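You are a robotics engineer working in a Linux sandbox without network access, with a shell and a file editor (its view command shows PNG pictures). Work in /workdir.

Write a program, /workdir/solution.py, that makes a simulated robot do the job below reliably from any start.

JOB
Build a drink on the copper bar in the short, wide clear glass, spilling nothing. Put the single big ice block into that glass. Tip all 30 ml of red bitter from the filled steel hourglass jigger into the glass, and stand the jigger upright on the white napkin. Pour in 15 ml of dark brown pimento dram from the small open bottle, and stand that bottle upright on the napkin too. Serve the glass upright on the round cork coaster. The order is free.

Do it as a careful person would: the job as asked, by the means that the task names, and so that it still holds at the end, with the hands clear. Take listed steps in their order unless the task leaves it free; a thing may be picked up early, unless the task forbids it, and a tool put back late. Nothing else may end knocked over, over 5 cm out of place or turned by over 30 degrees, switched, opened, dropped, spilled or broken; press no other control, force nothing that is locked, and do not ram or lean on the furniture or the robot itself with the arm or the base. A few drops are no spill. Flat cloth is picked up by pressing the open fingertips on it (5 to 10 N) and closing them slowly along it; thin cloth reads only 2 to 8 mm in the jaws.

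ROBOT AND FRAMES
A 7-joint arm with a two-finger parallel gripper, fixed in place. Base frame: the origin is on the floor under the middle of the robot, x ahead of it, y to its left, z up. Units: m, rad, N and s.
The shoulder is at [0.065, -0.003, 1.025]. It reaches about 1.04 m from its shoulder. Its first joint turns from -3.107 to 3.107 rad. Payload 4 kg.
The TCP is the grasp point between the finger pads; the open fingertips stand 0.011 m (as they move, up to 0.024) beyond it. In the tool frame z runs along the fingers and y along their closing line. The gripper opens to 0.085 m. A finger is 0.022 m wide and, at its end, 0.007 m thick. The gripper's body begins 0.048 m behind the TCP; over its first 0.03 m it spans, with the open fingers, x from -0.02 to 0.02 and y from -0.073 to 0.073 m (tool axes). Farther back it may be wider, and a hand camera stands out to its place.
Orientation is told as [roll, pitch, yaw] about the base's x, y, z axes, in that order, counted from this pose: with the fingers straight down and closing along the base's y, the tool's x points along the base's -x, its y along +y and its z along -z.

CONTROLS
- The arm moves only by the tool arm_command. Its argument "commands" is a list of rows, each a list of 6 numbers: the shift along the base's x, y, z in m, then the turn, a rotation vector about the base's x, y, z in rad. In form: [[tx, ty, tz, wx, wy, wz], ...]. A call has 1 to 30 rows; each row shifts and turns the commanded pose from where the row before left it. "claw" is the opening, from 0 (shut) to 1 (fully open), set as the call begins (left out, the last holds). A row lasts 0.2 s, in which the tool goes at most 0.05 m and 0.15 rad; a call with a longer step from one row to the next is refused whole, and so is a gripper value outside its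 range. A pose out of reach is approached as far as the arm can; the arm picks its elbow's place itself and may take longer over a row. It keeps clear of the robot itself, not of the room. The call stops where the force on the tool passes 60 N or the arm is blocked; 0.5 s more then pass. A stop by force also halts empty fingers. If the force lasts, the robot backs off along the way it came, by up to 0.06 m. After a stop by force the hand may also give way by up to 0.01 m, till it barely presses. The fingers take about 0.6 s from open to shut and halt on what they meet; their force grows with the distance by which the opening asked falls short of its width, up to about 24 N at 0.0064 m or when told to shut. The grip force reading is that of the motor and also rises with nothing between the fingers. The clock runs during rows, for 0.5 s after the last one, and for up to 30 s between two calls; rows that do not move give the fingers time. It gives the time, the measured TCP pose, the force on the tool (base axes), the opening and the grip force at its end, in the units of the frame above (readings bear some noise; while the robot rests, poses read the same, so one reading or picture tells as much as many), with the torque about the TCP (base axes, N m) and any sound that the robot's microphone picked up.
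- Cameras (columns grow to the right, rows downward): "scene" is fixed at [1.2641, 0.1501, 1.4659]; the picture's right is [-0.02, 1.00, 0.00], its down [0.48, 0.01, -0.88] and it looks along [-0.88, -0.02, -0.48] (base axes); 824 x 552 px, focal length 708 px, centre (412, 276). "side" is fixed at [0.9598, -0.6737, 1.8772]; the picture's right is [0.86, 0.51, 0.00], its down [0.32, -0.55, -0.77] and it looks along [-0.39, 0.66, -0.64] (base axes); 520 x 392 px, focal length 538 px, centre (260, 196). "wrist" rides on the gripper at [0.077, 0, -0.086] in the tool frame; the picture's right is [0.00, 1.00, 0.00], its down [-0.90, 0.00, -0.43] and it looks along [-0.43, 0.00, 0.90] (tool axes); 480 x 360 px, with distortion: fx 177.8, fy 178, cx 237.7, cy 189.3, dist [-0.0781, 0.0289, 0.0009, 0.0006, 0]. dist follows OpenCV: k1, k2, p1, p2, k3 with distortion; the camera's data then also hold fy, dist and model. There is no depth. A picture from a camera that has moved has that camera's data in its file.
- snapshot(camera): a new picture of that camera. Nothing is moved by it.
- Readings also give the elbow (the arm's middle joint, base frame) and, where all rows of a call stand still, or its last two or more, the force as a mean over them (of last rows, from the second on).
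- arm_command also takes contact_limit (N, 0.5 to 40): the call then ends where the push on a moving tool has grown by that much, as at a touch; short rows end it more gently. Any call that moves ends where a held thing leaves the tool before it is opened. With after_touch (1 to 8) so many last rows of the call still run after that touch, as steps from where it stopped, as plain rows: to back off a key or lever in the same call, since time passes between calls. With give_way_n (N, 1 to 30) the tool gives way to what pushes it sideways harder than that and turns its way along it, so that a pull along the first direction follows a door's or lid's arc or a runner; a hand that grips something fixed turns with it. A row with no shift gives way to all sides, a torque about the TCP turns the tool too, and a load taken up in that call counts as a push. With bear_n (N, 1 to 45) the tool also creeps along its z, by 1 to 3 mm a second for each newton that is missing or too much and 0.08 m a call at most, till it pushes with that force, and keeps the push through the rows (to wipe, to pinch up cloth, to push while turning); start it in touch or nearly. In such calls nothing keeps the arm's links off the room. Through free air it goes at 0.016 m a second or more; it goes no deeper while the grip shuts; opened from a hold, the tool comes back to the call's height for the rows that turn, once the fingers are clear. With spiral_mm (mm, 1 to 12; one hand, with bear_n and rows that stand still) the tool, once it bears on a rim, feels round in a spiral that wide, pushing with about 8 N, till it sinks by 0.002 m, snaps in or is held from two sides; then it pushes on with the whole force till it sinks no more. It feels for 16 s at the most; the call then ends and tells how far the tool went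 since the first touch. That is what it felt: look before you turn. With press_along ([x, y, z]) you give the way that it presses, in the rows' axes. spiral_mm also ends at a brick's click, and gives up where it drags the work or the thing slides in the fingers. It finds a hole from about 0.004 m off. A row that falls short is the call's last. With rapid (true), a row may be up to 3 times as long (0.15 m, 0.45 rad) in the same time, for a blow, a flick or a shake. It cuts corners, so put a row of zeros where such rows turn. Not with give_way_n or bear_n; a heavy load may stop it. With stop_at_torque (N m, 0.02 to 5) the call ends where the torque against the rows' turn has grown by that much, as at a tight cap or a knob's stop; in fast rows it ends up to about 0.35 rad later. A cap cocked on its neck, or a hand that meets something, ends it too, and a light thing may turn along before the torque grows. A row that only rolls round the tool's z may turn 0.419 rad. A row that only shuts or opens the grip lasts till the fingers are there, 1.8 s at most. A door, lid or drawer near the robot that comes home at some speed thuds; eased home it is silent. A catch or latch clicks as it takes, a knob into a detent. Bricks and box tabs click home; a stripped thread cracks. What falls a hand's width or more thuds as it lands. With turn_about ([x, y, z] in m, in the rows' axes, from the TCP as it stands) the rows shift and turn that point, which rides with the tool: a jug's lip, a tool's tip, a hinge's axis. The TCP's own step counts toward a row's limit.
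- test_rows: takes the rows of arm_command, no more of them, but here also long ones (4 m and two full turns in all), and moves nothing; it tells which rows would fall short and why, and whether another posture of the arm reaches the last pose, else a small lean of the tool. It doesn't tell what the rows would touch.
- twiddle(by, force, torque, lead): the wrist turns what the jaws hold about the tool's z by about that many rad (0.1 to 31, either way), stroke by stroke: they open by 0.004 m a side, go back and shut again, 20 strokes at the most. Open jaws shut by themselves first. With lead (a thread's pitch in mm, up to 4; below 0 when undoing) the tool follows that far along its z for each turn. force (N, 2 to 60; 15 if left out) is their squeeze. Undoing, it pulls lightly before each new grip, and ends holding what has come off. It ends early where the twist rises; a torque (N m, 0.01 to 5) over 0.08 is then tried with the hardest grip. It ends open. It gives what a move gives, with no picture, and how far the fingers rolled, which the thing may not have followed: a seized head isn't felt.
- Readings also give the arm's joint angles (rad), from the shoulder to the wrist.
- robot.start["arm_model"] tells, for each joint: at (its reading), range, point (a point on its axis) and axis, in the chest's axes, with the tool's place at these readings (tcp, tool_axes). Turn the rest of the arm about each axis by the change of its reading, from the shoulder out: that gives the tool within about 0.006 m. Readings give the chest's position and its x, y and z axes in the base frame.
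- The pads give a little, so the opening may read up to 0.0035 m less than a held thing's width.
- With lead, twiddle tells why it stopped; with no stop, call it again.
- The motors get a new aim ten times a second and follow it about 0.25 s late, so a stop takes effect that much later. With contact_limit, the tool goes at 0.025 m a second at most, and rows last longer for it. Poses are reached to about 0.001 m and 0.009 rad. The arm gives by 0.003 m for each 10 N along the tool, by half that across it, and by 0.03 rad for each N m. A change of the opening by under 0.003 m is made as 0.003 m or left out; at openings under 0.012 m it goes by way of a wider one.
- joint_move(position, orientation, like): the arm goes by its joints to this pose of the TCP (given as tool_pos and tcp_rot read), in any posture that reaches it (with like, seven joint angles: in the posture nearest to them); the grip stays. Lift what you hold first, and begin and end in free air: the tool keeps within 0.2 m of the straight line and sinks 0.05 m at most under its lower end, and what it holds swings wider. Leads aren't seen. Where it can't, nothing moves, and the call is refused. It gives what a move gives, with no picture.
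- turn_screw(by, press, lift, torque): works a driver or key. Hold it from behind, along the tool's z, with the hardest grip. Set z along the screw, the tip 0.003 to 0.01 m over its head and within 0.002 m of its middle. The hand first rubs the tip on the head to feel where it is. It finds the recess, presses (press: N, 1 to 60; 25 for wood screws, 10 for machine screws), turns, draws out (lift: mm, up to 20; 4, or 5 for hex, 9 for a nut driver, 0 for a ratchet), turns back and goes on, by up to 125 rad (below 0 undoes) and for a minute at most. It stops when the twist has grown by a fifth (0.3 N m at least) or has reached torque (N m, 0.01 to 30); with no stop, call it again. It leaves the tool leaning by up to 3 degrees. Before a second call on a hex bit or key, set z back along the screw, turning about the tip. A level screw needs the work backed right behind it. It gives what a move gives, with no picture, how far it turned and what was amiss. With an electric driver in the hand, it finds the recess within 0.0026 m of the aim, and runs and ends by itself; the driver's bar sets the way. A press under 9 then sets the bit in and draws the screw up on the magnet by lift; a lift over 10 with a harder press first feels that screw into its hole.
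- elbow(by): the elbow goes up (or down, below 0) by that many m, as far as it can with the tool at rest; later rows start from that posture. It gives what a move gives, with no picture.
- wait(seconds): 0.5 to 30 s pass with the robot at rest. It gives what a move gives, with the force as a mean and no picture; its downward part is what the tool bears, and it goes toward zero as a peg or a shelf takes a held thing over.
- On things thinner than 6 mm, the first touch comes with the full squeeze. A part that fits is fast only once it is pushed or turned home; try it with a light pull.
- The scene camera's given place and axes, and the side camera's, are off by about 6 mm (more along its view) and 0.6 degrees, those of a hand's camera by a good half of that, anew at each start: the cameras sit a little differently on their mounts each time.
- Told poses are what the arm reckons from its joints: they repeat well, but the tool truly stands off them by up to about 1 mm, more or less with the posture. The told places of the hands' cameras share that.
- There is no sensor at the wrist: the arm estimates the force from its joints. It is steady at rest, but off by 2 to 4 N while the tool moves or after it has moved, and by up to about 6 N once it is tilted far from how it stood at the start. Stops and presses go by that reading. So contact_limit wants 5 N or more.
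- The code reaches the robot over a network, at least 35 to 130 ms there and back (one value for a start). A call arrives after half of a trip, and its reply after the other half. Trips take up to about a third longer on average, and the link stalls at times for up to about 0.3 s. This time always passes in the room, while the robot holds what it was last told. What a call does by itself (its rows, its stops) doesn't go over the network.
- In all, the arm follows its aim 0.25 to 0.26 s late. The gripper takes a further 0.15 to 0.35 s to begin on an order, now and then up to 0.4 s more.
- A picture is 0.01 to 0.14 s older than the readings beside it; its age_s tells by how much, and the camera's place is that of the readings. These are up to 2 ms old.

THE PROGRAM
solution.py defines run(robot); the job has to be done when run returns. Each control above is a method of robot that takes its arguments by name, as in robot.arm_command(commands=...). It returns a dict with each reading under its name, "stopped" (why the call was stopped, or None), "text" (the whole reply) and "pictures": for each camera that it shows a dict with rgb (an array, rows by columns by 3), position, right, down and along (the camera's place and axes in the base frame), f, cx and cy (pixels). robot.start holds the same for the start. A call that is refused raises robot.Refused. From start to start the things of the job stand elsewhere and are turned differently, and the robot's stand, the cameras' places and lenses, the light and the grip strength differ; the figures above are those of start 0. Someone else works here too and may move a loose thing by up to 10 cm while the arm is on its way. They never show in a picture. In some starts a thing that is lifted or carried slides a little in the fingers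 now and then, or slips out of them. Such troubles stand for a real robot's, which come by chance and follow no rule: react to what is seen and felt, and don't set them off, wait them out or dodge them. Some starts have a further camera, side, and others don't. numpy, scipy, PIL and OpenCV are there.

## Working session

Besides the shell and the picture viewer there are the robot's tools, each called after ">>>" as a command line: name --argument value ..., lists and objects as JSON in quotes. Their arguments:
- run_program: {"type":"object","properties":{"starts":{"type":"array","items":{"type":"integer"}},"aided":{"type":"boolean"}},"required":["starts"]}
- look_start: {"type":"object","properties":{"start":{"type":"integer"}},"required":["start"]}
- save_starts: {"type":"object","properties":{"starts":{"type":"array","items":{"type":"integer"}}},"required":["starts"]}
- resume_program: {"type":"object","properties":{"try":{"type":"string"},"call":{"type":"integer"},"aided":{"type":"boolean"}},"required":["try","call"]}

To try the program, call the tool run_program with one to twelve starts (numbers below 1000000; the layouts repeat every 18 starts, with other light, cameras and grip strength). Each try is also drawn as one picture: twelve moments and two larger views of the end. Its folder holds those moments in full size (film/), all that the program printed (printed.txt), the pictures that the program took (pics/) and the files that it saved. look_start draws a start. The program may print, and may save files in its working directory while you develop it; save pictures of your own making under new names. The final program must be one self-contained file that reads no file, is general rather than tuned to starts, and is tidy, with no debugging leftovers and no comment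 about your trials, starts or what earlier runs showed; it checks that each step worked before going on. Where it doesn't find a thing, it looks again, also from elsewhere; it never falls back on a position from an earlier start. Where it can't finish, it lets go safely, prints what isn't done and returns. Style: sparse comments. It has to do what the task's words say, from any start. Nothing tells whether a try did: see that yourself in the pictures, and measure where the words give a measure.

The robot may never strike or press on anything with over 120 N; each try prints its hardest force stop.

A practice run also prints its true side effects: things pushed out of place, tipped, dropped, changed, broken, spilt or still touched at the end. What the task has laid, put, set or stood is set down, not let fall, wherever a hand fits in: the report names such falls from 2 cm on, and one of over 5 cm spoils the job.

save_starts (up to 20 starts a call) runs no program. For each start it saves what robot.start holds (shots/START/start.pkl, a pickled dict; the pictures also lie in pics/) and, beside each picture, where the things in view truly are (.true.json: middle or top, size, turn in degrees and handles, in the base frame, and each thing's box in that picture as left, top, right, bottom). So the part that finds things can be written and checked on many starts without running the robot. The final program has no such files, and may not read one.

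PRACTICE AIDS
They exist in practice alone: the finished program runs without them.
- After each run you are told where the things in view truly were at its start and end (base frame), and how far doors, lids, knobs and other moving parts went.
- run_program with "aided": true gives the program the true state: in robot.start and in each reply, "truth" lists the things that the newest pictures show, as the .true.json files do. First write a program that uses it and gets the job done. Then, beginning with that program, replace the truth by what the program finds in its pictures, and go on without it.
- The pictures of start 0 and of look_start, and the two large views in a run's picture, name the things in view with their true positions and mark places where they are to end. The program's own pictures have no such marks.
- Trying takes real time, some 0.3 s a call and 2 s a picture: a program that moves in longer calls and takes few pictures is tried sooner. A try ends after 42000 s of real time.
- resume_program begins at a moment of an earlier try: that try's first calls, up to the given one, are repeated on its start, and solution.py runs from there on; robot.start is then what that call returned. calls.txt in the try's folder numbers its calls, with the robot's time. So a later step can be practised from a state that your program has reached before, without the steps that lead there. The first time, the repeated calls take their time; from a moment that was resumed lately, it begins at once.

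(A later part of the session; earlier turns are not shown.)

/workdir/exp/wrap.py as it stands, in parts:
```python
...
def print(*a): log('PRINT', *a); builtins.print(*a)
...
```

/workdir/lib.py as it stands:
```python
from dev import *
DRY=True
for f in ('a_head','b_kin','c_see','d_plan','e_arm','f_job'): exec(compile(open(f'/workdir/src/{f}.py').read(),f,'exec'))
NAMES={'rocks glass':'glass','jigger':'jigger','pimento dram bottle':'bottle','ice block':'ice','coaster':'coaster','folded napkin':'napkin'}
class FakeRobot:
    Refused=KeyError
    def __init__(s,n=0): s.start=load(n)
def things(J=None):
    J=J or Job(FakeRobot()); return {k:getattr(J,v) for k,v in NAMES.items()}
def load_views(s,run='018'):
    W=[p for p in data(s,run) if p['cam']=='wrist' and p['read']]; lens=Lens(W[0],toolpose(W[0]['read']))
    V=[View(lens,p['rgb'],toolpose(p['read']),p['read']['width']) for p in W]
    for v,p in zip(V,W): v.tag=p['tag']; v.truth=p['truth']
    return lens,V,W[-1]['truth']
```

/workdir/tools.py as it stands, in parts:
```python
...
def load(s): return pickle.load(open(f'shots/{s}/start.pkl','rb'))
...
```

```bash
cd /workdir; cat src/c_see.py; cat exp/wrap.py exp/dump.py exp/dry.py mk.sh
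```

```text
# ---------------------------------------------------------------- pictures

BAR = 0.945
GLASS_FLOOR = 0.012
CELL = 0.0025


def sample(image, uv):
    flat = np.clip(uv, -99, 9999).astype(np.float32).reshape(-1, uv.shape[-2], 2)
    parts = [cv2.remap(image, flat[i:i + 30000], None, cv2.INTER_LINEAR) for i in range(0, len(flat), 30000)]
    return np.concatenate(parts).reshape(uv.shape[:-1] + image.shape[2:])


def lattice(*axes):
    return np.stack(np.meshgrid(*axes, indexing="ij"), -1).reshape(-1, len(axes))


def span(reach, step):
    return step * np.arange(-round(reach / step), round(reach / step) + 1)


def mounted(change):
    return pose(change[:3], turn(change[3:6]))


class Lens:
    """The wrist camera: its optics and its place on the tool."""

    def __init__(self, picture, tool):
        self.K = np.array([[picture["f"], 0, picture["cx"] - 0.5],
                           [0, picture.get("fy", picture["f"]), picture["cy"] - 0.5], [0, 0, 1]])
        self.dist = np.array(picture.get("dist", np.zeros(5)), float)
        axes = np.array([picture["right"], picture["down"], picture["along"]]).T
        self.mount = np.linalg.inv(tool) @ pose(picture["position"], Rotation.from_matrix(axes).as_matrix())
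        rows, columns = picture["rgb"].shape[:2]
        pixels = lattice(np.arange(rows), np.arange(columns))[:, None, ::-1].astype(np.float32)
        flat = cv2.undistortPointsIter(pixels, self.K, self.dist, None, None, (3, 30, 1e-6))
        self.rays = np.dstack([flat.reshape(rows, columns, 2), np.ones((rows, columns))])

    def pixels(self, points):
        x, y = np.moveaxis(points[..., :2] / np.maximum(points[..., 2:], 1e-3), -1, 0)
        k1, k2, p1, p2, k3 = self.dist
        r = x * x + y * y
        gain = 1 + r * (k1 + r * (k2 + r * k3))
        bent = [x * gain + 2 * p1 * x * y + p2 * (r + 2 * x * x), y * gain + p1 * (r + 2 * y * y) + 2 * p2 * x * y]
        return np.stack(bent, -1) * np.diag(self.K)[:2] + self.K[:2, 2]

    @functools.lru_cache(8)
    def past_hand(self, opening):
        """Mask of the pixels that the gripper leaves free."""
        rays, eye = self.rays @ self.mount[:3, :3].T, self.mount[:3, 3]
        free = np.ones(rays.shape[:2], bool)
        for x in np.linspace(-0.014, 0.016, 7):
            hit = eye + rays * (x - eye[0]) / np.minimum(rays[..., :1], -1e-6)
            out, z = np.abs(hit[..., 1]) - opening / 2, hit[..., 2]
            finger = (out > np.minimum(0, z + 0.022) - 0.004) & (out < 0.014 - np.minimum(0, z + 0.012))
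            free &= ~(finger & (z < 0.016 + 0.15 * (0.085 - opening)) | (z < -0.045))
        free[:3] = False
        return ndimage.binary_erosion(free, iterations=2)


class View:
    """A wrist picture, with the direction of its edges and of its thin dark lines as doubled angles."""

    def __init__(self, lens, rgb, tool, opening):
        self.lens, self.rgb, self.tool = lens, rgb, tool
        self.free = lens.past_hand(round(opening, 3)).astype(np.float32)
        self.fields = {}

    @property
    def camera(self):
        return self.tool @ self.lens.mount

    def project(self, points):
        camera = self.camera
        return self.lens.pixels((points - camera[:3, 3]) @ camera[:3, :3])

    def hide(self, thing, at):
        """Leaves out the pixels that a thing covers."""
        around = np.exp(2j * np.pi * np.arange(24) / 24)
        rings = [self.project(place(at, np.c_[around.real * (r + 0.003), around.imag * (r + 0.003), np.full(24, z)]))
                 for z, r in thing.girth]
        for pair in zip(rings, rings[1:]):
            cv2.fillConvexPoly(self.free, cv2.convexHull(np.clip(np.concatenate(pair), -2000, 2000).astype(np.int32)), 0)
        self.fields = {}

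    def tone(self):
        return np.log(self.rgb + np.float32(20))

    def field(self, lines):
        if (lines, False) not in self.fields:
            if lines:
                grey = self.tone().mean(-1)
                xx, yy, xy = (ndimage.gaussian_filter(grey, 1.1, order) for order in ((0, 2), (2, 0), (1, 1)))
                across = xx - yy + 2j * xy
                depth = np.clip(xx + yy, 0, np.abs(across))
                across *= depth ** 2 / (depth ** 2 + 0.012 ** 2) / (np.abs(across) + 1e-9)
            else:
                slope = (cv2.Sobel(self.tone(), -1, 1, 0) + 1j * cv2.Sobel(self.tone(), -1, 0, 1)) / 8
                power = ndimage.gaussian_filter((np.abs(slope) ** 2).mean(-1), 0.7)
                across = ndimage.gaussian_filter((slope ** 2).mean(-1), 0.7) / (power + 0.035 ** 2)
            self.fields[lines, False] = np.dstack([-across.real, -across.imag, np.ones_like(self.free)]) * self.free[..., None]
        return self.fields[lines, False]

    def level_field(self, lines):
        """The field in the directions of a level plane, weighted in favour of steep sight."""
        if (lines, True) not in self.fields:
            field, rays = self.field(lines), self.lens.rays @ self.camera[:3, :3].T
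            del self.fields[lines, False]
            ground = (rays[..., 0] + 1j * rays[..., 1]) / np.maximum(-rays[..., 2], 1e-3)
            along = np.sqrt(field[..., 0] + 1j * field[..., 1])
            level = np.gradient(ground, axis=1) * along.real + np.gradient(ground, axis=0) * along.imag
            weight = field[..., 2] * (np.abs(ground) < 2) / (1 + np.abs(ground) ** 2)
            level = (level * np.abs(along) / (np.abs(level) + 1e-12)) ** 2 * weight
            self.fields[lines, True] = np.dstack([level.real, level.imag, weight]).astype(np.float32)
        return self.fields[lines, True]

    def on_plane(self, image, corner, shape, z):
        camera = self.camera
        x, y, z = np.r_[corner, z] - camera[:3, 3]
        to_camera = camera[:3, :3].T @ [[0, CELL, x], [CELL, 0, y], [0, 0, min(z, -0.01)]]
        maps = cv2.initUndistortRectifyMap(self.lens.K, self.lens.dist, np.linalg.inv(to_camera), np.eye(3),
                                           shape[::-1], cv2.CV_32FC1)
        return cv2.remap(image, *maps, cv2.INTER_LINEAR)

    def colour(self, points):
        """Median colour at those of the points that are in sight, or None."""
        uv = self.project(points)
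        seen = sample(self.free, uv) > 0.99
        return np.median(sample(self.rgb, uv)[seen], 0) if seen.mean() > 0.5 else None


class Thing:
    """A thing of the job: radius over height (half the side, if square) and the pose of its foot."""

    def __init__(self, name, profile, least, rim=None, square=False, lines=False, sides=False, grip=None, spout=None):
        self.name, self.profile, self.least = name, np.array(profile) / 1000, least
        self.height, self.radius = self.profile[-1, 0], self.profile[:, 1].max()
        self.girth = self.profile * [1, 1.35 if square else 1]
        self.rim = rim / 1000 if rim else self.profile[-1, 1]
        self.square, self.lines, self.sides, self.grip, self.spout = square, lines, sides, grip, spout
        self.at, self.doubted = None, []

    @property
    def xy(self):
        return self.at[:2, 3]

    def posts(self, at):
        """Upright cylinders that enclose it at a pose, as rows of x, y, radius and top."""
        z, r = self.girth.T
        return np.c_[np.tile(at[:2, 3], (len(z) - 1, 1)), np.maximum(r[1:], r[:-1]), z[1:] + at[2, 3]]

    def explains(self, rims):
        """Which of the level circles lie within it, or just above it."""
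        inside = norm(rims[:, 1:3] - self.xy, axis=1) + rims[:, 3] < self.girth[:, 1].max() + 0.02
        return inside & (BAR + rims[:, 4] < self.at[2, 3] + self.height + 0.04)

    def holds(self):
        """Tool poses in its own frame by which it can be held, with their costs."""
        return [(cost, pose([-self.grip.back, 0, self.grip.height], aim(0, rad(pitch)))) for cost, pitch in self.grip.pitches]

    def yaws(self, at, count):
        """Turns about its axis after which it can be held in the same way, the hand not facing the robot."""
        count = 4 if self.square else count
        yaws = 2 * np.pi * np.arange(count) / count
        facing = np.cos(yaws + np.arctan2(at[1, 0], at[0, 0]) - outward(at[:2, 3]))
        return yaws[facing > (-0.55 if self.grip.pitches[0][1] > 30 else -2)]

    def top_edge(self, count=48):
        """Points of the top's outline and their tangents, as complex numbers."""
        if not self.square:
            out = np.exp(2j * np.pi * np.arange(count) / count)
            return out * self.rim, out * 1j
        out = np.repeat([1, 1j, -1, -1j], count // 4)
        return out * self.rim * (1 + 1j * np.tile(np.linspace(-0.75, 0.75, count // 4), 4)), out * 1j

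    def flanks(self, eye):
        """Lines of the silhouette below the top, for eyes in its own frame."""
        z = np.linspace(0.3, 0.98, 36) * self.height
        r = np.interp(z, *self.profile.T)
        facing = (r + np.gradient(r, z) * (eye[..., 2] - z)) / norm(eye[..., :2], axis=-1)
        towards, aside = np.arctan2(eye[..., 1], eye[..., 0]), np.arccos(np.clip(facing, -0.95, 0.95))
        return [np.stack(np.broadcast_arrays(r * np.cos(a), r * np.sin(a), z), -1) for a in (towards + aside, towards - aside)]

    def outline(self, poses, eye, sides):
        """Points and tangents of the top's edge, and of the silhouette, for each of the poses."""
        top, along = self.top_edge()
        points = np.tile(np.c_[top.real, top.imag, np.full(len(top), self.height)], (len(poses), 1, 1))
        tangents = np.tile(np.c_[along.real, along.imag, np.zeros(len(top))], (len(poses), 1, 1))
        if sides and self.sides:
            for flank in self.flanks(place(np.linalg.inv(poses), eye[None])):
                points = np.concatenate([points, flank], 1)
                tangents = np.concatenate([tangents, np.gradient(flank, axis=1)], 1)
        return place(poses, points), tangents @ np.swapaxes(poses[:, :3, :3], 1, 2)


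def drawn(view, thing, poses, sides):
    """Pixels of the thing's outline in a view, and its unit directions as complex numbers."""
    points, tangents = thing.outline(poses, view.camera[:3, 3], sides)
    uv = view.project(points)
    along = (view.project(points + 1e-3 * tangents) - uv) @ [1, 1j]
    return uv, along / (np.abs(along) + 1e-12)


def agreement(view, thing, poses, sides=False):
    """For each pose, how well the picture's edges run along the thing's outline, and the part in sight."""
    uv, along = drawn(view, thing, poses, sides)
    found = sample(view.field(thing.lines), uv)
    seen = found[..., 2].mean(1)
    fit = ((found[..., 0] - 1j * found[..., 1]) * along ** 2).real.mean(1)
    return fit / np.maximum(seen, 0.4), seen


def edges_near(view, thing, uv, along, reach):
    """The strongest edge across each point of an outline, and whether there is one."""
    steps = span(reach + 1.5, 0.5)
    across = np.stack([-along.imag, along.real], -1)
    scan = uv[:, None] + steps[:, None] * across[:, None]
    tone = sample(view.tone(), scan)
    if thing.lines:
        strength = 3 * ndimage.gaussian_filter(tone.mean(-1), (0.8, 1.8), (0, 2), mode="nearest")
    else:
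        strength = norm(ndimage.gaussian_filter(tone, (0.5, 1.2, 0), (0, 1, 0), mode="nearest"), axis=-1)
    k = np.argmax((strength * np.exp(-0.5 * (steps / reach) ** 2))[:, 2:-2], 1) + 2
    before, peak, after = (strength[np.arange(len(k)), k + i] for i in (-1, 0, 1))
    good = (peak >= np.maximum(np.maximum(before, after), 0.02)) & (sample(view.free, scan).min(1) > 0.99)
    offset = steps[k] + (before - after) / np.minimum(before + after - 2 * peak, -1e-9) / 4 * good
    return uv + offset[:, None] * across, across * good[:, None]


def settle(sights, draw, spread, reaches):
    """Parameters, about zero within spread, for which the drawn outlines lie on the pictures' edges."""
    x = np.zeros(len(spread))
    for reach in reaches:
        found = [edges_near(view, thing, uv[0], along[0], reach) for (view, thing), (uv, along) in zip(sights, draw(x))]
        edge, across = (np.concatenate(part) for part in zip(*found))

        def miss(x):
            return ((np.concatenate([uv[0] for uv, _ in draw(x)]) - edge) * across).sum(1)

        base = miss(x)
        J = np.array([(miss(x + 0.01 * step) - base) / 0.01 for step in np.diag(spread)]).T
        step = np.zeros(len(x))
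        for scale in np.linspace(reach, 0.6, 8):
            weight = 0.7 / (1 + ((base + J @ step) / scale) ** 2)
            step = -np.linalg.solve(J.T * weight @ J + np.eye(len(x)), J.T * weight @ base + x / spread)
        x = x + step * spread
    return x


def nudged(T, x):
    """T shifted on the level by x[:2] and turned about its own place by x[2]; x may be many."""
    x = np.atleast_2d(x)
    out = np.tile(T, (len(x), 1, 1))
    out[:, :2, 3] += x[:, :2]
    out[:, :3, :3] = turn(x[:, 2:3] * UP) @ T[:3, :3]
    return out


def slid(hold, slides, turns):
    """Holds after the thing has slid along its axis and turned between the pads, and those two amounts."""
    x = lattice(slides, turns)
    at = np.tile(np.linalg.inv(hold), (len(x), 1, 1))
    at[:, :3, 3] += x[:, :1] * at[0, :3, 2]
    at[:, :3] = turn(x[:, 1:] * [0, 1, 0]) @ at[:, :3]
    return np.linalg.inv(at), x


def refined(views, thing, at, sides=False):
    def draw(x):
        return [drawn(view, thing, nudged(at, x), sides) for view in views]

    return nudged(at, settle([(view, thing) for view in views], draw, np.array([0.01, 0.01, 0.2]), (3, 2)))[0]


def calibrate(lens, views, things):
    """Corrects the camera's mount so that flat things lie at one place in all views."""
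    mount = lens.mount
    sights = [(view, thing) for thing in things for view in views
              if agreement(view, thing, thing.at[None])[1][0] > 0.5 and norm(thing.xy - view.camera[:2, 3]) < 0.5]
    rims = [thing.rim for thing in things]

    def draw(x):
        lens.mount = mount @ mounted(x)
        own = dict(zip(things, x[6:].reshape(-1, 4)))
        for thing, rim in zip(things, rims):
            thing.rim = rim + own[thing][3]
        return [drawn(view, thing, nudged(thing.at, own[thing]), False) for view, thing in sights]

    x = settle(sights, draw, np.r_[[0.004] * 3, [0.005] * 3, [0.01, 0.01, 0.2, 0.001] * len(things)], (6, 4, 2, 2))
    draw(x)
    for thing, own in zip(things, x[6:].reshape(-1, 4)):
        thing.at = nudged(thing.at, own)[0]


class Patch:
    """A rectangle of the bar, in which level outlines are sought in many views at once."""

    def __init__(self, low, high):
        self.corner = np.array(low)
        self.shape = tuple(fft.next_fast_len(int(n)) for n in (np.array(high) - low) / CELL)

    def spectrum(self, views, z, lines=False, doubt=1.5):
        total = sum(view.on_plane(view.level_field(lines), self.corner, self.shape, z) for view in views)
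        return fft.fft2((total[..., 0] + 1j * total[..., 1]) / (total[..., 2] + doubt))

    def stencil(self, points, tangents):
        fx, fy = (-2j * np.pi * fft.fftfreq(n, CELL)[:, None] for n in self.shape)
        kernel = (np.exp(-fx * points.real) * np.conj(tangents) ** 2) @ np.exp(-fy * points.imag).T
        return (kernel / len(points)).astype(np.complex64)

    def peaks(self, score, least):
        """Local maxima over the patch and any axes before it, the best first."""
        index = np.argwhere((score == ndimage.maximum_filter(score, 9)) & (score > least))
        index = index[np.argsort(-score[tuple(index.T)])]
        return [(tuple(i), self.corner + CELL * i[-2:]) for i in index]

    def candidates(self, views, thing, foot, doubt=1.5):
        """Likely poses of a thing that stands at the height foot, with their scores, the best first."""
        spectrum = self.spectrum(views, foot + thing.height, thing.lines, doubt)
        yaws = rad(np.arange(0, 90, 2 if thing.rim > 0.05 else 6)) if thing.square else [0]
        points, tangents = thing.top_edge(96)
        scores = np.array([fft.ifft2(spectrum * self.stencil(points * spin, tangents * spin)).real
                           for spin in np.exp(1j * np.array(yaws))])
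        best, yaw = scores.max(0), scores.argmax(0)
        return [(best[i], pose(np.r_[xy, foot], turn(yaws[yaw[i]] * UP))) for i, xy in self.peaks(best, 0.08)[:8]]

    def rims(self, views):
        """Level circles above the bar, as rows of score, x, y, radius and height."""
        heights, radii = np.arange(0.03, 0.35, 0.006), np.r_[0.012:0.052:0.002, 0.052:0.096:0.003]
        out = np.exp(2j * np.pi * np.arange(96) / 96)
        stencils = [self.stencil(out * r, out * 1j) * np.float32(min(1, r / 0.03) ** 0.3) for r in radii]
        best, size = [], []
        for h in heights:
            spectrum = self.spectrum(views, BAR + h, doubt=2.5)
            scores = np.array([fft.ifft2(spectrum * s).real for s in stencils[:len(radii) if h < 0.11 else 20]])
            best.append(scores.max(0))
            size.append(scores.argmax(0).astype(np.uint8))
        best, size = np.array(best), np.array(size)
        return np.array([[best[i], *xy, radii[size[i]], heights[i[0]]] for i, xy in self.peaks(best, 0.1)])




# ================================================================ development wrapper
import builtins, pickle, time, traceback, os
np.set_printoptions(precision=3, suppress=True, linewidth=200)
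_log = open('log.txt', 'w'); T0 = time.time(); TR = {}; CUR = {'t': 0, 'n': 0}; KEEP = []
NAMES = {'glass': 'rocks glass', 'jigger': 'jigger', 'bottle': 'pimento dram bottle', 'ice block': 'ice block', 'coaster': 'coaster', 'napkin': 'folded napkin'}
def log(*a): builtins.print('[%d %.1f %d]' % (CUR['n'], CUR['t'], time.time() - T0), *a, file=_log, flush=True)
def print(*a): log('PRINT', *a); builtins.print(*a)
class Spy:
    def __init__(s, robot): s.robot = robot; s.start = robot.start; s.Refused = robot.Refused; s.note(s.start)
    def note(s, r):
        CUR['t'] = r.get('t', CUR['t']); job = CUR.get('job')
        for t in r.get('truth') or []:
            if 'centre' in t and [u['name'] for u in r['truth'] if 'centre' in u].count(t['name']) == 1 and t['name'] not in ('ice cube', 'dropper cap') and 'dropper' not in t['name']:
                old = TR.get(t['name'])
                if old and norm(np.array(old['centre']) - t['centre']) > 0.004 and not (job and job.held and NAMES[job.held.name] == t['name']):
                    log('TRUTH moved', t['name'], old['centre'], '->', t['centre'], 'tilt', t.get('tilt'), 'last seen', old['when'], 'tcp', job.arm.tool[:3, 3] if job else None)
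                TR[t['name']] = dict(t, when=CUR['t'], n=CUR['n'])
        extra = [l for l in r.get('text', '').split('\n') if 'sound' in l.lower() or 'heard' in l.lower()]
        if r.get('stopped') or extra: log('STOP', (r.get('stopped') or '').replace('the force on the tool changed by as much as was asked', 'touch')[:70].split(';')[0], extra, r.get('tool_pos'), r.get('force'), r.get('width'))
    def __getattr__(s, name):
        def call(**k):
            CUR['n'] += 1
            try: r = getattr(s.robot, name)(**k)
            except s.Refused as e: log('REFUSED', name, e, np.round(k.get('like', 0), 2), CUR['job'].arm.q.round(2)); raise
            s.note(r); return r
        return call
def err(th):
    t = TR.get(NAMES[th.name])
    if th.at is None: return th.name[:3] + ' None'
    return th.name[:3] + ' %s' % (np.round((th.xy - t['centre'][:2]) * 1e3, 1) if t else th.xy)
def patch(cls, name):
    def deco(f):
        old = getattr(cls, name); setattr(cls, name, lambda self, *a, **k: f(old, self, *a, **k))
    return deco
def keep(job, view, tag):
    KEEP.append(dict(rgb=cv2.imencode('.png', view.rgb)[1], tool=view.tool, width=job.arm.width, tag=tag, n=CUR['n'], t=CUR['t'], mount=job.arm.lens.mount, held=job.held and job.held.name, hold=job.hold,
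                     at={t.name: t.at for t in job.things}, truth={k: TR[k] for k in NAMES.values() if k in TR}))
@patch(Job, 'look')
def _(old, job):
    v = CUR['view'] = old(job); keep(job, v, 'look'); th = job.held; t = th and TR.get(NAMES[th.name])
    if t and t['n'] == CUR['n']:
        at = job.arm.tool @ np.linalg.inv(job.hold); d = place(np.linalg.inv(at), np.array([t['centre']]))[0] - [0, 0, th.height / 2]
        dt = t['tilt'] - np.degrees(np.arccos(min(1, at[2, 2])))
        if norm(d) > 0.003 or abs(dt) > 2: log('INHAND', th.name, np.round(d * 1e3, 1), 'dtilt %.0f' % dt, 'w', job.arm.width)
    return v
@patch(Job, 'confirm')
def _(old, job, th, *a):
    e0, at = err(th), th.at
    try: return old(job, th, *a)
    finally:
        KEEP[-1]['tag'] = 'confirm ' + th.name
        sc, seen = agreement(CUR['view'], th, nudged(at, lattice(span(.006, .001), span(.006, .001), rad(span(4 * th.square, 1)))), True)
        log('confirm %s %.2f seen %.2f' % (th.name, sc.max(), seen[sc.argmax()]), e0[4:], '->', err(th)[4:], 'held' if job.held else '', 'z %.3f' % (job.arm.tool[2, 3] - BAR))
@patch(Job, 'covered')
def _(old, job):
    c = old(job); KEEP[-1]['tag'] = 'covered'; log('covered %.2f at %.1f' % (c, np.degrees(np.arccos((job.arm.aimed @ np.linalg.inv(job.hold))[2, 2])))); return c
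@patch(Job, 'bitter_left')
def _(old, job):
    job.look(); KEEP[-1]['tag'] = 'bitter'; c = old(job); i = job.arm.tool @ np.linalg.inv(job.hold); log('bitter %.2f' % redness(CUR['raw'].colour(disc(i, 0.004, 0.1) + 0.008 * i[:3, 0])), c); return c
@patch(Job, 'survey')
def _(old, job): old(job); log('survey', *[err(t) for t in job.things], len(job.planner.clutter)); pickle.dump((job.planner.clutter, {t.name: t.at for t in job.things}), open('survey.pkl', 'wb'))
@patch(Job, 'seek')
def _(old, job, th, views, patch_):
    old(job, th, views, patch_)
    if len(views) < 22 or th.grip:
        C = patch_.candidates(views, th, th.at[2, 3] if th.at is not None else BAR)
        log('seek', err(th), len(views), ['%.2f*%.2f' % (s, job.likeness(th, a, views)) for s, a in C[:3]])
@patch(Planner, 'pick_up')
def _(old, pl, th, stages):
    t0 = time.time(); r = old(pl, th, stages); log('PLAN', th.name, r and '%.2f' % r.cost, r and [round(leg_risk([l]), 2) for l in r.legs], r and r.first, '%.1fs' % (time.time() - t0)); CUR['route'] = r; return r
@patch(Job, 'take')
def _(old, job, th, *st):
    r = old(job, th, *st); log('took', th.name, job.arm.width); return r
@patch(Job, 'lower')
def _(old, job, goal):
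    try: return old(job, goal)
    finally: log('lowered to %.1f' % ((job.arm.tool[2, 3] - goal[2, 3]) * 1e3), 'w', job.arm.width)
@patch(Job, 'release')
def _(old, job, *a):
    log('release', job.held.name, 'z %.3f' % (job.arm.tool[2, 3] - BAR)); old(job, *a)
@patch(Job, 'plan_on')
def _(old, job, st, *a):
    r = old(job, st, *a); log('plan_on', a, r and [round(leg_risk([l]), 2) for l in r], 'turn %.1f' % np.degrees(difference(job.first_hold, job.hold)[4])); return r
@patch(Arm, 'look')
def _(old, arm):
    v = CUR['raw'] = old(arm); return v
@patch(Job, 'watch_bottle')
def _(old, job):
    try: old(job)
    finally:
        v = CUR['raw']; keep(job, v, 'watch'); holds, x = slid(job.first_hold, np.arange(-0.06, 0.005, 0.002), [0]); far = x[:, 0] < -0.017
        sc = agreement(v, job.bottle, v.tool @ np.linalg.inv(holds), True)[0]; t = TR.get(NAMES['bottle'])
        d = t and (place(np.linalg.inv(v.tool @ np.linalg.inv(job.first_hold)), np.array([t['centre']]))[0, 2] - 0.095) * 1e3
        log('watch %.2f far %.2f at %d dw %.1f true %s' % (sc[~far].max(), sc[far].max(), x[sc.argmax(), 0] * 1e3, (job.arm.width - job.first_width) * 1e3, d and round(d)))
def run(robot):
    try:
        job = CUR['job'] = Job(Spy(robot)); job.run()
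    except Exception: log(traceback.format_exc()); raise
    finally: pickle.dump(KEEP, open('keep.pkl', 'wb')); log('END')
_run0 = Job.run; _steps0 = Job.open_steps
START = int(os.getcwd().split('start')[-1].split('/')[0])
MODE = {1: 'jigger', 4: 'jigger ice'}.get(START, 'dram')
def _steps(job):
    keepers = {'dram': ('the glass on', '15 ml'), 'jigger': ('the glass on', 'the red'), 'jigger ice': ('the glass on', 'the red', 'the ice')}[MODE]
    steps = [s for s in _steps0(job) if s[0].startswith(keepers)]
    if not steps: raise StopIteration
    return steps
Job.open_steps = _steps
def _run_dump(job):
    try: _run0(job)
    except StopIteration: pass
    arm = job.arm; g = job.glass
    log('DUMP')
    try:
        best = None
        for az in rad([60, 45, 75, -60]):
            T0 = pose(np.r_[g.xy, 1.19], aim(az, 0)); e = np.array([0.7, 0.1, 1.3])
            for back in (0, 15, 30):
                T = pose(np.r_[g.xy, 1.2], aim(outward(g.xy), rad(back)) @ turn([0, 0, outward(g.xy) - az]))
                keys = [T, shifted(T0, -0.1 * UP), pose(np.r_[g.xy, BAR + .066], aim(az, 0)), shifted(T0, -0.08 * UP), pose(e, aim(az, rad(60))), pose(e, aim(az, rad(85))), pose(e, aim(az, rad(122)))]
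                i, Q = arm.chain.postures([T])
                if len(Q):
                    _, good = arm.chain.follow(Q, [resample(keys, .04, .15)] * len(Q))
                    if best is None or good.max() > best[0] + 0.05: best = good.max(), Q[good.argmax()], keys, az, back
        good, q, keys, az, back = best; log('dump plan', good, az, back)
        if not job.swing(keys[0], q): log('swing failed', arm.swing(keys[0], q, 2))
        arm.grip(OPEN); arm.glide([keys[1]], 0.045, 0.14); keep(job, arm.look(), 'final')
        arm.glide([keys[2]], 0.02); arm.grip(0); log('glass grip', arm.width)
        path = np.concatenate([resample([arm.aimed] + keys[3:6], 0.04, 0.14), resample(keys[5:], 0.04, 0.06)])
        for k in range(0, len(path), 12): log(arm.send(path[k:k + 12]))
        arm.send([], 12); keep(job, arm.look(), 'dumped')
    except Exception: log(traceback.format_exc())
Job.run = _run_dump
def _dry_bitter(self, curve):
    self.bitter_left(); self.tilt(curve, 35, 0.07); self.confirm(self.glass); self.poured.add(self.jigger)
def _dry_dram(self, curve):
    self.tilt(curve, 45, 0.08); self.confirm(self.glass); self.tilt(curve, 62, 0.08); self.cork = np.median(self.floor_tones(), 0); self.covered(); self.poured.add(self.bottle)
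Job.tip_bitter = _dry_bitter; Job.measure_dram = _dry_dram
#!/bin/bash
# mk.sh final | dry | wet
cat src/a_head.py src/b_kin.py src/c_see.py src/d_plan.py src/e_arm.py src/f_job.py > solution.py
[ $1 = final ] && exit
cat exp/wrap.py >> solution.py
[ $1 = dry ] && cat exp/dry.py >> solution.py
[ -n "$2" ] && cat exp/$2.py >> solution.py
python -m py_compile solution.py
```

```bash
cd /workdir; grep -v "REFUSED\|seek\|covered" runs/023_start4/log.txt | cut -c1-190 | head -120
```

```text
[116 152.8 230] survey coa [1.6 1.1] nap [0.7 1.2] gla [0.6 1.3] bot [2.1 0.3] jig [-0.4  2.7] ice [1.1 0.9] 24
[116 152.8 251] PLAN glass 0.63 [0.19, 0.03, 0.03, 0.0, 0.19] [ 0.438  0.356 -0.052  0.983  0.019  1.803 -1.947] 20.6s
[120 180.2 268] confirm glass 0.54 seen 1.00 [0.6 1.3] -> [0.3 1.3]  z 0.237
[122 181.8 270] confirm glass 0.48 seen 1.00 [0.3 1.3] -> [-0.  1.]  z 0.183
[124 183.5 272] confirm glass 0.33 seen 1.00 [-0.  1.] -> [-1.4  1.4]  z 0.110
[127 189.6 277] took glass 0.0752
[129 193.2 282] confirm coaster 0.48 seen 1.00 [1.6 1.1] -> [0.5 1.8] held z 0.102
[131 197.8 287] STOP stopped in row 11: touch [] [0.5718, 0.0741, 1.0106] [0.4, -0.6, -1.0] 0.0748
[131 197.8 287] lowered to -0.4 w 0.0748
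[131 197.8 287] release glass z 0.066
[135 203.6 292] confirm glass 0.64 seen 1.00 [0.7 1. ] -> [0.6 1.6]  z 0.255
[135 203.6 331] PLAN jigger 1.83 [0.27, 0.01, 0.1, 0.3, 0.1, 0.0, 0.27] [ 0.189  0.026 -0.767  1.827  1.025  0.805 -1.375] 39.0s
[139 217.2 340] confirm jigger 0.51 seen 1.00 [-0.4  2.7] -> [-0.2  3. ]  z 0.242
[141 219.0 342] confirm jigger 0.54 seen 1.00 [-0.2  3. ] -> [-0.7  3.3]  z 0.176
[143 220.8 344] confirm jigger 0.78 seen 1.00 [-0.7  3.3] -> [-1.8  2.5]  z 0.090
[146 227.2 349] took jigger 0.0232
[148 231.4 383] confirm glass 0.57 seen 0.50 [0.6 1.6] -> [0.6 1.6] held z 0.093
[150 233.1 387] confirm glass 0.27 seen 0.16 [0.6 1.6] -> [0.6 1.6] held z 0.092
[152 236.1 427] confirm glass 0.76 seen 0.56 [0.6 1.6] -> [0.6 1.6] held z 0.095
[158 247.8 963] bitter 0.24 False
[159 249.4 1013] plan_on () [0.1, 0.0, 0.27] turn -1.5
[161 252.1 1133] INHAND jigger [ 2.4 -2.4 -0.6] dtilt -0 w 0.0232
[161 252.1 1133] confirm napkin 0.74 seen 0.40 [0.7 1.2] -> [0.7 1.2] held z 0.097
[163 254.9 1253] INHAND jigger [ 1.2 -3.5 -1. ] dtilt 1 w 0.0232
[163 254.9 1253] confirm napkin 0.76 seen 0.31 [0.7 1.2] -> [0.7 1.2] held z 0.093
[165 259.4 1459] STOP stopped in row 11: touch [] [0.6488, 0.2527, 1.0021] [2.4, 0.9, -0.8] 0.0232
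[165 259.4 1459] lowered to 1.1 w 0.0232
[165 259.4 1459] release jigger z 0.057
[169 266.0 1765] confirm jigger 0.77 seen 1.00 [-2.4  3.7] -> [-0.8  2.8]  z 0.241
[169 266.0 1767] PLAN ice block 1.15 [0.05, 0.02, 0.14, 0.5, 0.0, 0.01] [-0.026  0.469 -0.454  0.982  0.314  1.182 -0.298] 1.8s
[173 274.3 2157] confirm ice block 0.85 seen 1.00 [1.1 0.9] -> [-0.2  1. ]  z 0.244
[175 276.0 2233] confirm ice block 0.89 seen 1.00 [-0.2  1. ] -> [0.4 1.3]  z 0.186
[177 277.8 2311] confirm ice block 0.81 seen 1.00 [0.4 1.3] -> [1.  1.3]  z 0.108
[180 284.0 2583] took ice block 0.046
[182 288.4 2739] confirm glass 0.58 seen 1.00 [0.6 1.6] -> [1.8 0.6] held z 0.179
[184 290.5 2783] confirm glass 0.64 seen 0.39 [1.8 0.6] -> [1.8 0.6] held z 0.178
[186 295.0 2790] STOP stopped in row 11: touch [] [0.5738, 0.0731, 1.0879] [-0.4, -0.2, 0.5] 0.046
[189 298.8 2797] INHAND ice block [-0.1 -1.2  2.3] dtilt 5 w 0.046
[189 298.8 2797] confirm glass 0.55 seen 1.00 [ 0.8 -0.4] -> [1.1 0.5] held z 0.180
[191 300.9 2801] INHAND ice block [-0.4 -1.2  1.5] dtilt 5 w 0.046
[191 300.9 2801] confirm glass 0.70 seen 0.32 [1.1 0.5] -> [1.1 0.5] held z 0.180
[193 306.4 2811] TRUTH moved rocks glass [0.572, 0.074, 0.992] -> [0.575, 0.072, 0.994] tilt 3 last seen 302.6 tcp [0.577 0.072 1.103]
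[193 306.4 2811] STOP stopped in row 16: touch [] [0.5763, 0.0737, 1.0728] [-0.4, 1.1, -0.1] 0.046
[196 310.2 2819] INHAND ice block [ 0.7 -0.9  7.2] dtilt 38 w 0.046
[196 310.2 2819] confirm glass 0.55 seen 1.00 [0.1 0.5] -> [ 1.6 -0.2] held z 0.180
[198 312.4 2824] INHAND ice block [ 0.1 -1.   6.8] dtilt 38 w 0.046
[198 312.4 2824] confirm glass 0.78 seen 0.42 [ 1.6 -0.2] -> [ 1.6 -0.2] held z 0.179
[200 318.1 2832] STOP stopped in row 17: touch [] [0.5732, 0.0742, 1.0696] [-0.2, -0.4, 0.4] 0.046
[203 321.9 2840] INHAND ice block [-0.5 -1.3  7.6] dtilt 39 w 0.046
[203 321.9 2841] confirm glass 0.56 seen 1.00 [0.6 0.8] -> [1.6 0.8] held z 0.179
[205 324.6 2847] INHAND ice block [-0.7 -1.9  7.6] dtilt 39 w 0.046
[205 324.6 2847] confirm glass 0.81 seen 0.36 [1.6 0.8] -> [1.6 0.8] held z 0.179
[207 330.2 2857] TRUTH moved rocks glass [0.574, 0.073, 0.992] -> [0.576, 0.071, 0.995] tilt 4 last seen 326.4 tcp [0.576 0.071 1.103]
[207 330.2 2857] STOP stopped in row 16: touch [] [0.5753, 0.072, 1.0691] [-0.7, -0.1, 1.0] 0.046
[210 334.8 2866] INHAND ice block [-0.6 -1.8  8.1] dtilt 39 w 0.046
[210 334.8 2866] confirm glass 0.56 seen 1.00 [0.6 0.8] -> [1.1 0.2] held z 0.179
[212 336.8 2871] INHAND ice block [ 0.1 -2.2  8.2] dtilt 39 w 0.046
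[212 336.8 2871] confirm glass 0.63 seen 0.32 [1.1 0.2] -> [1.1 0.2] held z 0.179
[214 342.6 2882] TRUTH moved rocks glass [0.575, 0.073, 0.992] -> [0.578, 0.072, 0.995] tilt 4 last seen 338.6 tcp [0.579 0.073 1.102]
[214 342.6 2882] STOP stopped in row 17: touch [] [0.5785, 0.0738, 1.0689] [-0.2, -0.1, 0.1] 0.046
[217 346.4 2892] INHAND ice block [-0.5 -0.9  8.7] dtilt 40 w 0.046
[217 346.4 2892] confirm glass 0.57 seen 1.00 [0.1 0.2] -> [1.3 0.6] held z 0.179
[219 349.3 2898] INHAND ice block [-0.1 -1.4  8.4] dtilt 40 w 0.046
[219 349.3 2898] confirm glass 0.40 seen 0.23 [1.3 0.6] -> [1.3 0.6] held z 0.182
[221 355.0 2908] TRUTH moved rocks glass [0.576, 0.073, 0.992] -> [0.58, 0.071, 0.996] tilt 6 last seen 351.1 tcp [0.583 0.071 1.104]
[221 355.0 2908] STOP stopped in row 17: touch [] [0.5824, 0.0713, 1.0691] [-1.0, 0.1, 0.8] 0.046
[222 357.0 2912] TRUTH moved rocks glass [0.58, 0.071, 0.996] -> [0.577, 0.073, 0.992] tilt 0 last seen 355.0 tcp [0.582 0.071 1.069]
[224 359.2 2917] INHAND ice block [ 0.1 -1.7  8.1] dtilt 41 w 0.046
[224 359.2 2917] confirm glass 0.55 seen 1.00 [0.3 0.6] -> [0.5 0.2] held z 0.179
[226 361.3 2923] INHAND ice block [-0.1 -1.3  8.8] dtilt 41 w 0.046
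[226 361.3 2923] confirm glass 0.74 seen 0.46 [0.5 0.2] -> [0.5 0.2] held z 0.178
[228 366.9 2933] STOP stopped in row 16: touch [] [0.5745, 0.0754, 1.0666] [0.5, 0.4, 1.1] 0.046
[231 370.9 2941] INHAND ice block [-0.7 -1.6  9.2] dtilt 41 w 0.046
[231 370.9 2941] confirm glass 0.56 seen 1.00 [0.5 0.2] -> [1.8 0.8] held z 0.179
[231 370.9 2941] PRINT At the ice block in the glass: the ice block does not go into the glass.
[231 370.9 2942] plan_on () [0.05, 0.01, 0.08] turn 0.0
[234 378.8 2956] lowered to -1.0 w 0.046
[234 378.8 2956] release ice block z 0.057
[238 385.2 2968] confirm ice block 0.71 seen 1.00 [12.9  2.2] -> [ 7.7 -0.8]  z 0.248
[384 563.0 3322] survey coa [1.1 0.7] nap [0.6 1.3] gla [2.5 0.5] bot [0.9 0.1] jig [3.2 3. ] ice None 24
[499 731.4 3633] survey coa [1.2 0.6] nap [0.8 1.3] gla [2.6 0.5] bot [1.  0.2] jig [3.2 3. ] ice None 24
[615 896.5 3950] survey coa [1.2 0.8] nap [1.1 1.5] gla [2.6 0.7] bot [ 0.4 -0.3] jig [3.3 3.3] ice None 25
[731 1061.0 4233] survey coa [1.3 0.5] nap [1.2 1.2] gla [2.8 0.3] bot [0.3 0.2] jig [3.6 3. ] ice None 25
[848 1233.2 4497] survey coa [1.4 0.6] nap [0.8 1.3] gla [2.8 0.3] bot [0.4 0.2] jig [3.1 3.2] ice None 25
[848 1233.2 4497] PRINT Not done: the ice block in the glass.
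[848 1233.2 4497] DUMP
[848 1233.2 4497] dump plan 0.3724705377408599 1.0471975511965976 15
[855 1270.2 4544] glass grip 0.074
[856 1273.2 4573] TRUTH moved rocks glass [0.579, 0.072, 0.993] -> [0.709, 0.112, 1.293] tilt 70 last seen 1270.2 tcp [0.58  0.073 1.011]
[856 1273.2 4573] None
[857 1276.2 4636] TRUTH moved rocks glass [0.709, 0.112, 1.293] -> [0.709, 0.111, 1.308] tilt 119 last seen 1273.2 tcp [0.7 0.1 1.3]
[857 1276.2 4636] None
[858 1277.1 4638] None
[860 1280.1 4645] END
```

```bash
cd /workdir; grep -v "REFUSED\|covered" runs/023_start33/log.txt | cut -c1-190 | head -60; ls runs/023_start33 runs/023_start33/pics | head -80
```

```text
[115 148.6 283] seek gla [-0.4 -1.3] 36 ['0.31*1.00', '0.20*0.50', '0.18*0.50']
[115 148.6 287] seek bot [-1.2 -0.8] 36 ['0.42*1.00', '0.21*1.00', '0.17*1.00']
[115 148.6 291] seek jig [-0.1  0.6] 36 ['0.54*1.00', '0.34*0.50', '0.33*0.54']
[115 148.6 296] seek ice [-0.4 -1. ] 36 ['0.60*1.00', '0.25*1.00', '0.22*1.00']
[115 148.6 296] survey coa [-0.4 -1.1] nap [-0.7 -1.8] gla [-0.4 -1.3] bot [-1.2 -0.8] jig [-0.1  0.6] ice [-0.4 -1. ] 21
[115 148.6 314] PLAN glass 1.28 [0.19, 0.07, 0.12, 0.01, 0.19] [ 0.218  0.284 -0.063  1.087  0.018  1.771  0.352] 18.0s
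[119 180.7 338] confirm glass 0.55 seen 1.00 [-0.4 -1.3] -> [-0.1 -1.7]  z 0.237
[121 182.3 340] confirm glass 0.52 seen 1.00 [-0.1 -1.7] -> [ 0.3 -1.6]  z 0.183
[123 184.1 342] confirm glass 0.52 seen 1.00 [ 0.3 -1.6] -> [-0.4 -2.1]  z 0.110
[126 190.5 347] took glass 0.076
[127 192.8 350] TRUTH moved ice block [0.561, 0.11, 0.976] -> [0.57, 0.111, 0.976] tilt 0 last seen 190.5 tcp [0.471 0.11  1.004]
[127 192.8 350] TRUTH moved coaster [0.58, -0.02, 0.948] -> [0.66, -0.024, 0.948] tilt 0 last seen 190.5 tcp [0.471 0.11  1.004]
[127 192.8 350] STOP stopped in row 9: the held thing left the tool [] [0.5231, 0.081, 1.1432] [-1.2, -0.8, -2.3] 0.0384
[127 192.8 350] PRINT At the glass on the coaster: stopped in row 9: the held thing left the tool; the commanded pose is now the measured one.
[127 192.8 350] release glass z 0.198
[146 213.0 374] seek gla None 5 ['0.12*0.50', '0.09*1.00', '0.09*1.00']
[263 359.8 579] seek gla None 36 ['0.20*0.50', '0.18*0.50', '0.14*0.72']
[263 359.8 579] seek bot [-0.1 -0.5] 36 ['0.44*1.00', '0.22*1.00', '0.16*1.00']
[263 359.8 580] seek jig [ 0.3 -1.4] 36 ['0.53*1.00', '0.35*0.54', '0.33*0.50']
[263 359.8 581] seek ice [-0.8 -1.2] 36 ['0.60*1.00', '0.25*1.00', '0.21*1.00']
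[263 359.8 581] survey coa [-0.8 -1.3] nap [-1.  -2.8] gla None bot [-0.1 -0.5] jig [ 0.3 -1.4] ice [-0.8 -1.2] 22
[378 522.3 789] seek gla None 36 ['0.20*0.50', '0.17*0.50', '0.14*0.70']
[378 522.3 789] seek bot [-0.  -0.4] 36 ['0.44*1.00', '0.19*1.00', '0.18*1.00']
[378 522.3 789] seek jig [0.1 0.6] 36 ['0.54*1.00', '0.35*0.64', '0.34*0.50']
[378 522.3 790] seek ice [-0.8 -1.1] 36 ['0.60*1.00', '0.24*1.00', '0.23*1.00']
[378 522.3 790] survey coa [-0.9 -1.3] nap [-0.8 -2.6] gla None bot [-0.  -0.4] jig [0.1 0.6] ice [-0.8 -1.1] 23
[494 675.4 978] seek gla None 36 ['0.20*0.50', '0.17*0.50', '0.15*0.66']
[494 675.4 979] seek bot [-0.3 -0.2] 36 ['0.44*1.00', '0.21*1.00', '0.16*1.00']
[494 675.4 979] seek jig [ 0.4 -1.9] 36 ['0.54*1.00', '0.37*0.61', '0.34*0.50']
[494 675.4 979] seek ice [-0.6 -1.3] 36 ['0.60*1.00', '0.27*1.00', '0.23*1.00']
[494 675.4 979] survey coa [-1.1 -1.3] nap [-0.9 -2.9] gla None bot [-0.3 -0.2] jig [ 0.4 -1.9] ice [-0.6 -1.3] 24
[609 827.0 1166] seek gla None 36 ['0.21*0.50', '0.18*0.50', '0.15*0.59']
[609 827.0 1166] seek bot [-0.5 -0.2] 36 ['0.43*1.00', '0.20*1.00', '0.19*1.00']
[609 827.0 1166] seek jig [ 0.7 -1.9] 36 ['0.54*1.00', '0.35*0.65', '0.33*0.50']
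[609 827.0 1167] seek ice [-0.9 -1.2] 36 ['0.60*1.00', '0.25*1.00', '0.22*1.00']
[609 827.0 1167] survey coa [-0.9 -1.4] nap [-0.8 -2.5] gla None bot [-0.5 -0.2] jig [ 0.7 -1.9] ice [-0.9 -1.2] 23
[609 827.0 1167] PRINT Not done: the glass on the coaster; 15 ml of dram in the glass and its bottle on the napkin.
[609 827.0 1167] DUMP
[609 827.0 1167] Traceback (most recent call last):
  File "solution.py", line 1469, in _run_dump
    T0 = pose(np.r_[g.xy, 1.19], aim(az, 0)); e = np.array([0.7, 0.1, 1.3])
                    ^^^^
  File "solution.py", line 284, in xy
    return self.at[:2, 3]
           ~~~~~~~^^^^^^^
TypeError: 'NoneType' object is not subscriptable

[609 827.0 1167] END
runs/023_start33:
calls.txt
film
film.png
keep.pkl
log.txt
pics
printed.txt
solution.py
survey.pkl

runs/023_start33/pics:
000_scene.json
000_scene.png
000_side.json
000_side.png
000_wrist.json
000_wrist.png
007_wrist.json
007_wrist.png
010_wrist.json
010_wrist.png
014_wrist.json
014_wrist.png
017_wrist.json
017_wrist.png
021_wrist.json
021_wrist.png
024_wrist.json
024_wrist.png
028_wrist.json
028_wrist.png
031_wrist.json
031_wrist.png
035_wrist.json
035_wrist.png
038_wrist.json
038_wrist.png
042_wrist.json
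042_wrist.png
045_wrist.json
045_wrist.png
049_wrist.json
049_wrist.png
052_wrist.json
052_wrist.png
056_wrist.json
056_wrist.png
060_wrist.json
060_wrist.png
063_wrist.json
063_wrist.png
067_wrist.json
067_wrist.png
070_wrist.json
070_wrist.png
074_wrist.json
074_wrist.png
078_wrist.json
078_wrist.png
081_wrist.json
081_wrist.png
085_wrist.json
085_wrist.png
094_wrist.json
094_wrist.png
097_wrist.json
097_wrist.png
101_wrist.json
101_wrist.png
104_wrist.json
104_wrist.png
108_wrist.json
108_wrist.png
111_wrist.json
111_wrist.png
115_wrist.json
115_wrist.png
119_wrist.json
119_wrist.png
```

View /workdir/runs/023_start33/pics/000_scene.png

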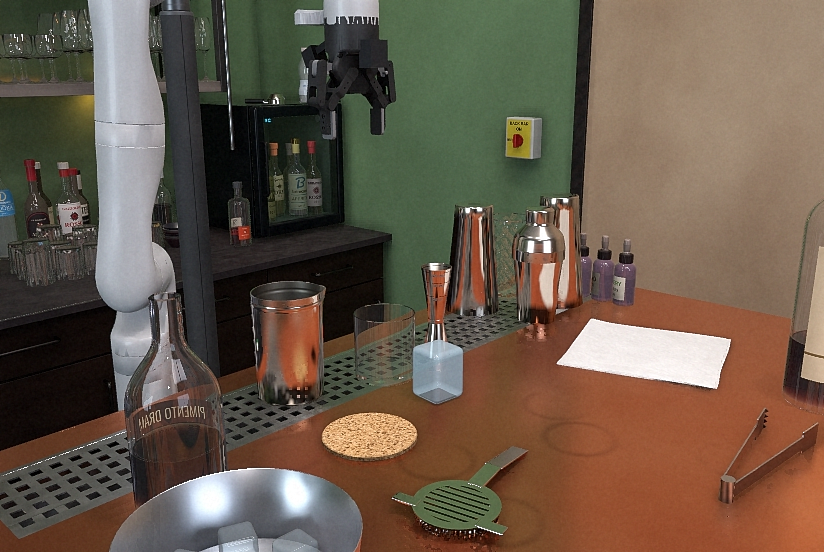

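```bash
cd /workdir; cat runs/023_start33/calls.txt | sed -n 118,135p | cut -c1-400; cat kp.py t14.py; ls runs/023_start33/film
```

```text
118 188.4 s arm_command
119 190.5 s arm_command
120 192.8 s arm_command
121 194.8 s arm_command
122 196.8 s arm_command
123 198.8 s arm_command
124 200.0 s arm_command
125 202.0 s joint_move
126 202.8 s arm_command
127 203.0 s snapshot
128 204.8 s joint_move
129 205.6 s arm_command
130 205.7 s snapshot
131 207.2 s joint_move
132 208.0 s arm_command
133 208.1 s snapshot
134 209.6 s joint_move
135 210.4 s arm_command
from lib import *
import glob
J0=Job(FakeRobot()); TH={t.name:t for t in J0.things}
TN={'glass': 'rocks glass', 'jigger': 'jigger', 'bottle': 'pimento dram bottle', 'ice block': 'ice block', 'coaster': 'coaster', 'napkin': 'folded napkin'}
_L={}
def frames(run,s):
    K=pickle.load(open(f'runs/{run}_start{s}/keep.pkl','rb'))
    c=json.load(open(sorted(glob.glob(f'runs/{run}_start{s}/pics/*wrist.json'))[0])); c['rgb']=np.zeros((360,480,3),np.uint8)
    lens=Lens(c,np.eye(4))
    for k in K:
        lens.mount=k['mount']; v=View(lens,cv2.imdecode(k['rgb'],1),k['tool'],k['width']); v.k=k; yield v
def past(v):
    if v.k['held'] not in (None,'glass'): v.hide(TH[v.k['held']],v.tool@np.linalg.inv(v.k['hold']))
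    return v
def show(v,outl,label=''):
    im=(v.rgb*(0.45+0.55*v.free[...,None])).astype(np.uint8)
    for th,at,col in outl:
        for p in drawn(v,th,at[None],True)[0][0]:
            if np.abs(p).max()<2000: cv2.circle(im,tuple(np.round(p).astype(int)),1,col,-1)
    cv2.putText(im,label,(2,352),0,0.5,(0,255,0)); return im
# offline planner on the surveys of a run
from lib import *
import re
src=open('t10.py').read(); exec(src[src.index('def why'):src.index('for s in [int')])
run=sys.argv[1]
for s in sys.argv[2:]:
    cl,at=pickle.load(open(f'runs/{run}_start{s}/survey.pkl','rb')); J=Job(FakeRobot()); J.planner.clutter=cl; off=np.zeros(2)
    K=pickle.load(open(f'runs/{run}_start{s}/keep.pkl','rb'))[0]['at']
    for t in J.things: t.at=K[t.name]
    print(s,*['%s %d,%d'%(t.name[:3],*(t.xy*1e3)) for t in J.things])
    def take(th,r):
        t0=time.time(); describe(J,th,r,t0,off)
        if r: th.at=r.legs[-2].keys[-1]@np.linalg.inv(r.hold); print('      ',r.first.round(2))
        raise Done
    J.take=take
    for w,needs,step in J.open_steps():
        try: step()
        except Done: pass
00_0s.png
01_24s.png
02_59s.png
03_93s.png
04_116s.png
05_210s.png
06_260s.png
07_359s.png
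08_450s.png
09_562s.png
10_783s.png
11_827s.png
```

```bash
cd /workdir; for r in 012 013 014 015 016 017 018 019 020 021 022 023; do echo "run $r: $(ls -d runs/${r}_start* 2>/dev/null | sed 's/.*start//' | tr '\n' ' ')"; grep -H "left the tool\|slid in\|not in the hand" runs/${r}_start*/log.txt 2>/dev/null | grep -v "STOP" | cut -c1-150; done; python - <<'E'
import json,glob
t=json.load(open(glob.glob('/workdir/shots/0/pics/*scene.true.json')[0]))
for x in (t if isinstance(t,list) else t['things']):
    if x['name'] in ('rocks glass','ice block','jigger','pimento dram bottle','mixing tin'): print(x)
E
```

```text
run 012: 0 
run 013: 0 
run 014: 0 
run 015: 0 
run 016: 18 36 54 
run 017: 108 126 144 162 180 198 216 234 252 270 72 90 
run 018: 18 20 22 23 25 27 29 30 31 32 34 35 
run 019: 0 2 
run 020: 0 
run 021: 1 10 11 12 13 3 4 5 6 7 8 9 
run 022: 0 10 12 13 14 15 16 17 2 3 5 9 
runs/022_start9/log.txt:[147 220.3 375] PRINT At 15 ml of dram in the glass and its bottle on the napkin: the bottle has slid in the fingers.
run 023: 1 11 19 21 24 26 28 33 4 6 7 8 
runs/023_start33/log.txt:[127 192.8 350] PRINT At the glass on the coaster: stopped in row 9: the held thing left the tool; the commanded pose is now 
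runs/023_start6/log.txt:[280 351.0 4457] stopped in row 4: the held thing left the tool; the commanded pose is now the measured one
{'name': 'ice block', 'centre': [0.704, 0.167, 0.976], 'size': [0.046, 0.046, 0.062], 'yaw': -93.0, 'tilt': 0, 'foot_top_z': [0.945, 1.007], 'box': [426, 396, 473, 468]}
{'name': 'rocks glass', 'top': [0.421, 0.162, 0.957], 'size': [0.052, 0.052], 'yaw': 90.0}
{'name': 'jigger', 'centre': [0.375, 0.298, 1.006], 'size': [0.041, 0.04, 0.123], 'yaw': 153.0, 'tilt': 0, 'foot_top_z': [0.945, 1.068], 'box': [524, 214, 560, 304]}
{'name': 'rocks glass', 'centre': [0.421, 0.162, 0.986], 'size': [0.077, 0.075, 0.083], 'yaw': 90.0, 'tilt': 0, 'foot_top_z': [0.945, 1.028], 'box': [416, 247, 473, 326]}
{'name': 'pimento dram bottle', 'centre': [0.489, -0.184, 1.04], 'size': [0.082, 0.082, 0.19], 'yaw': 33.0, 'tilt': 0, 'foot_top_z': [0.945, 1.135], 'box': [138, 197, 215, 350]}
```

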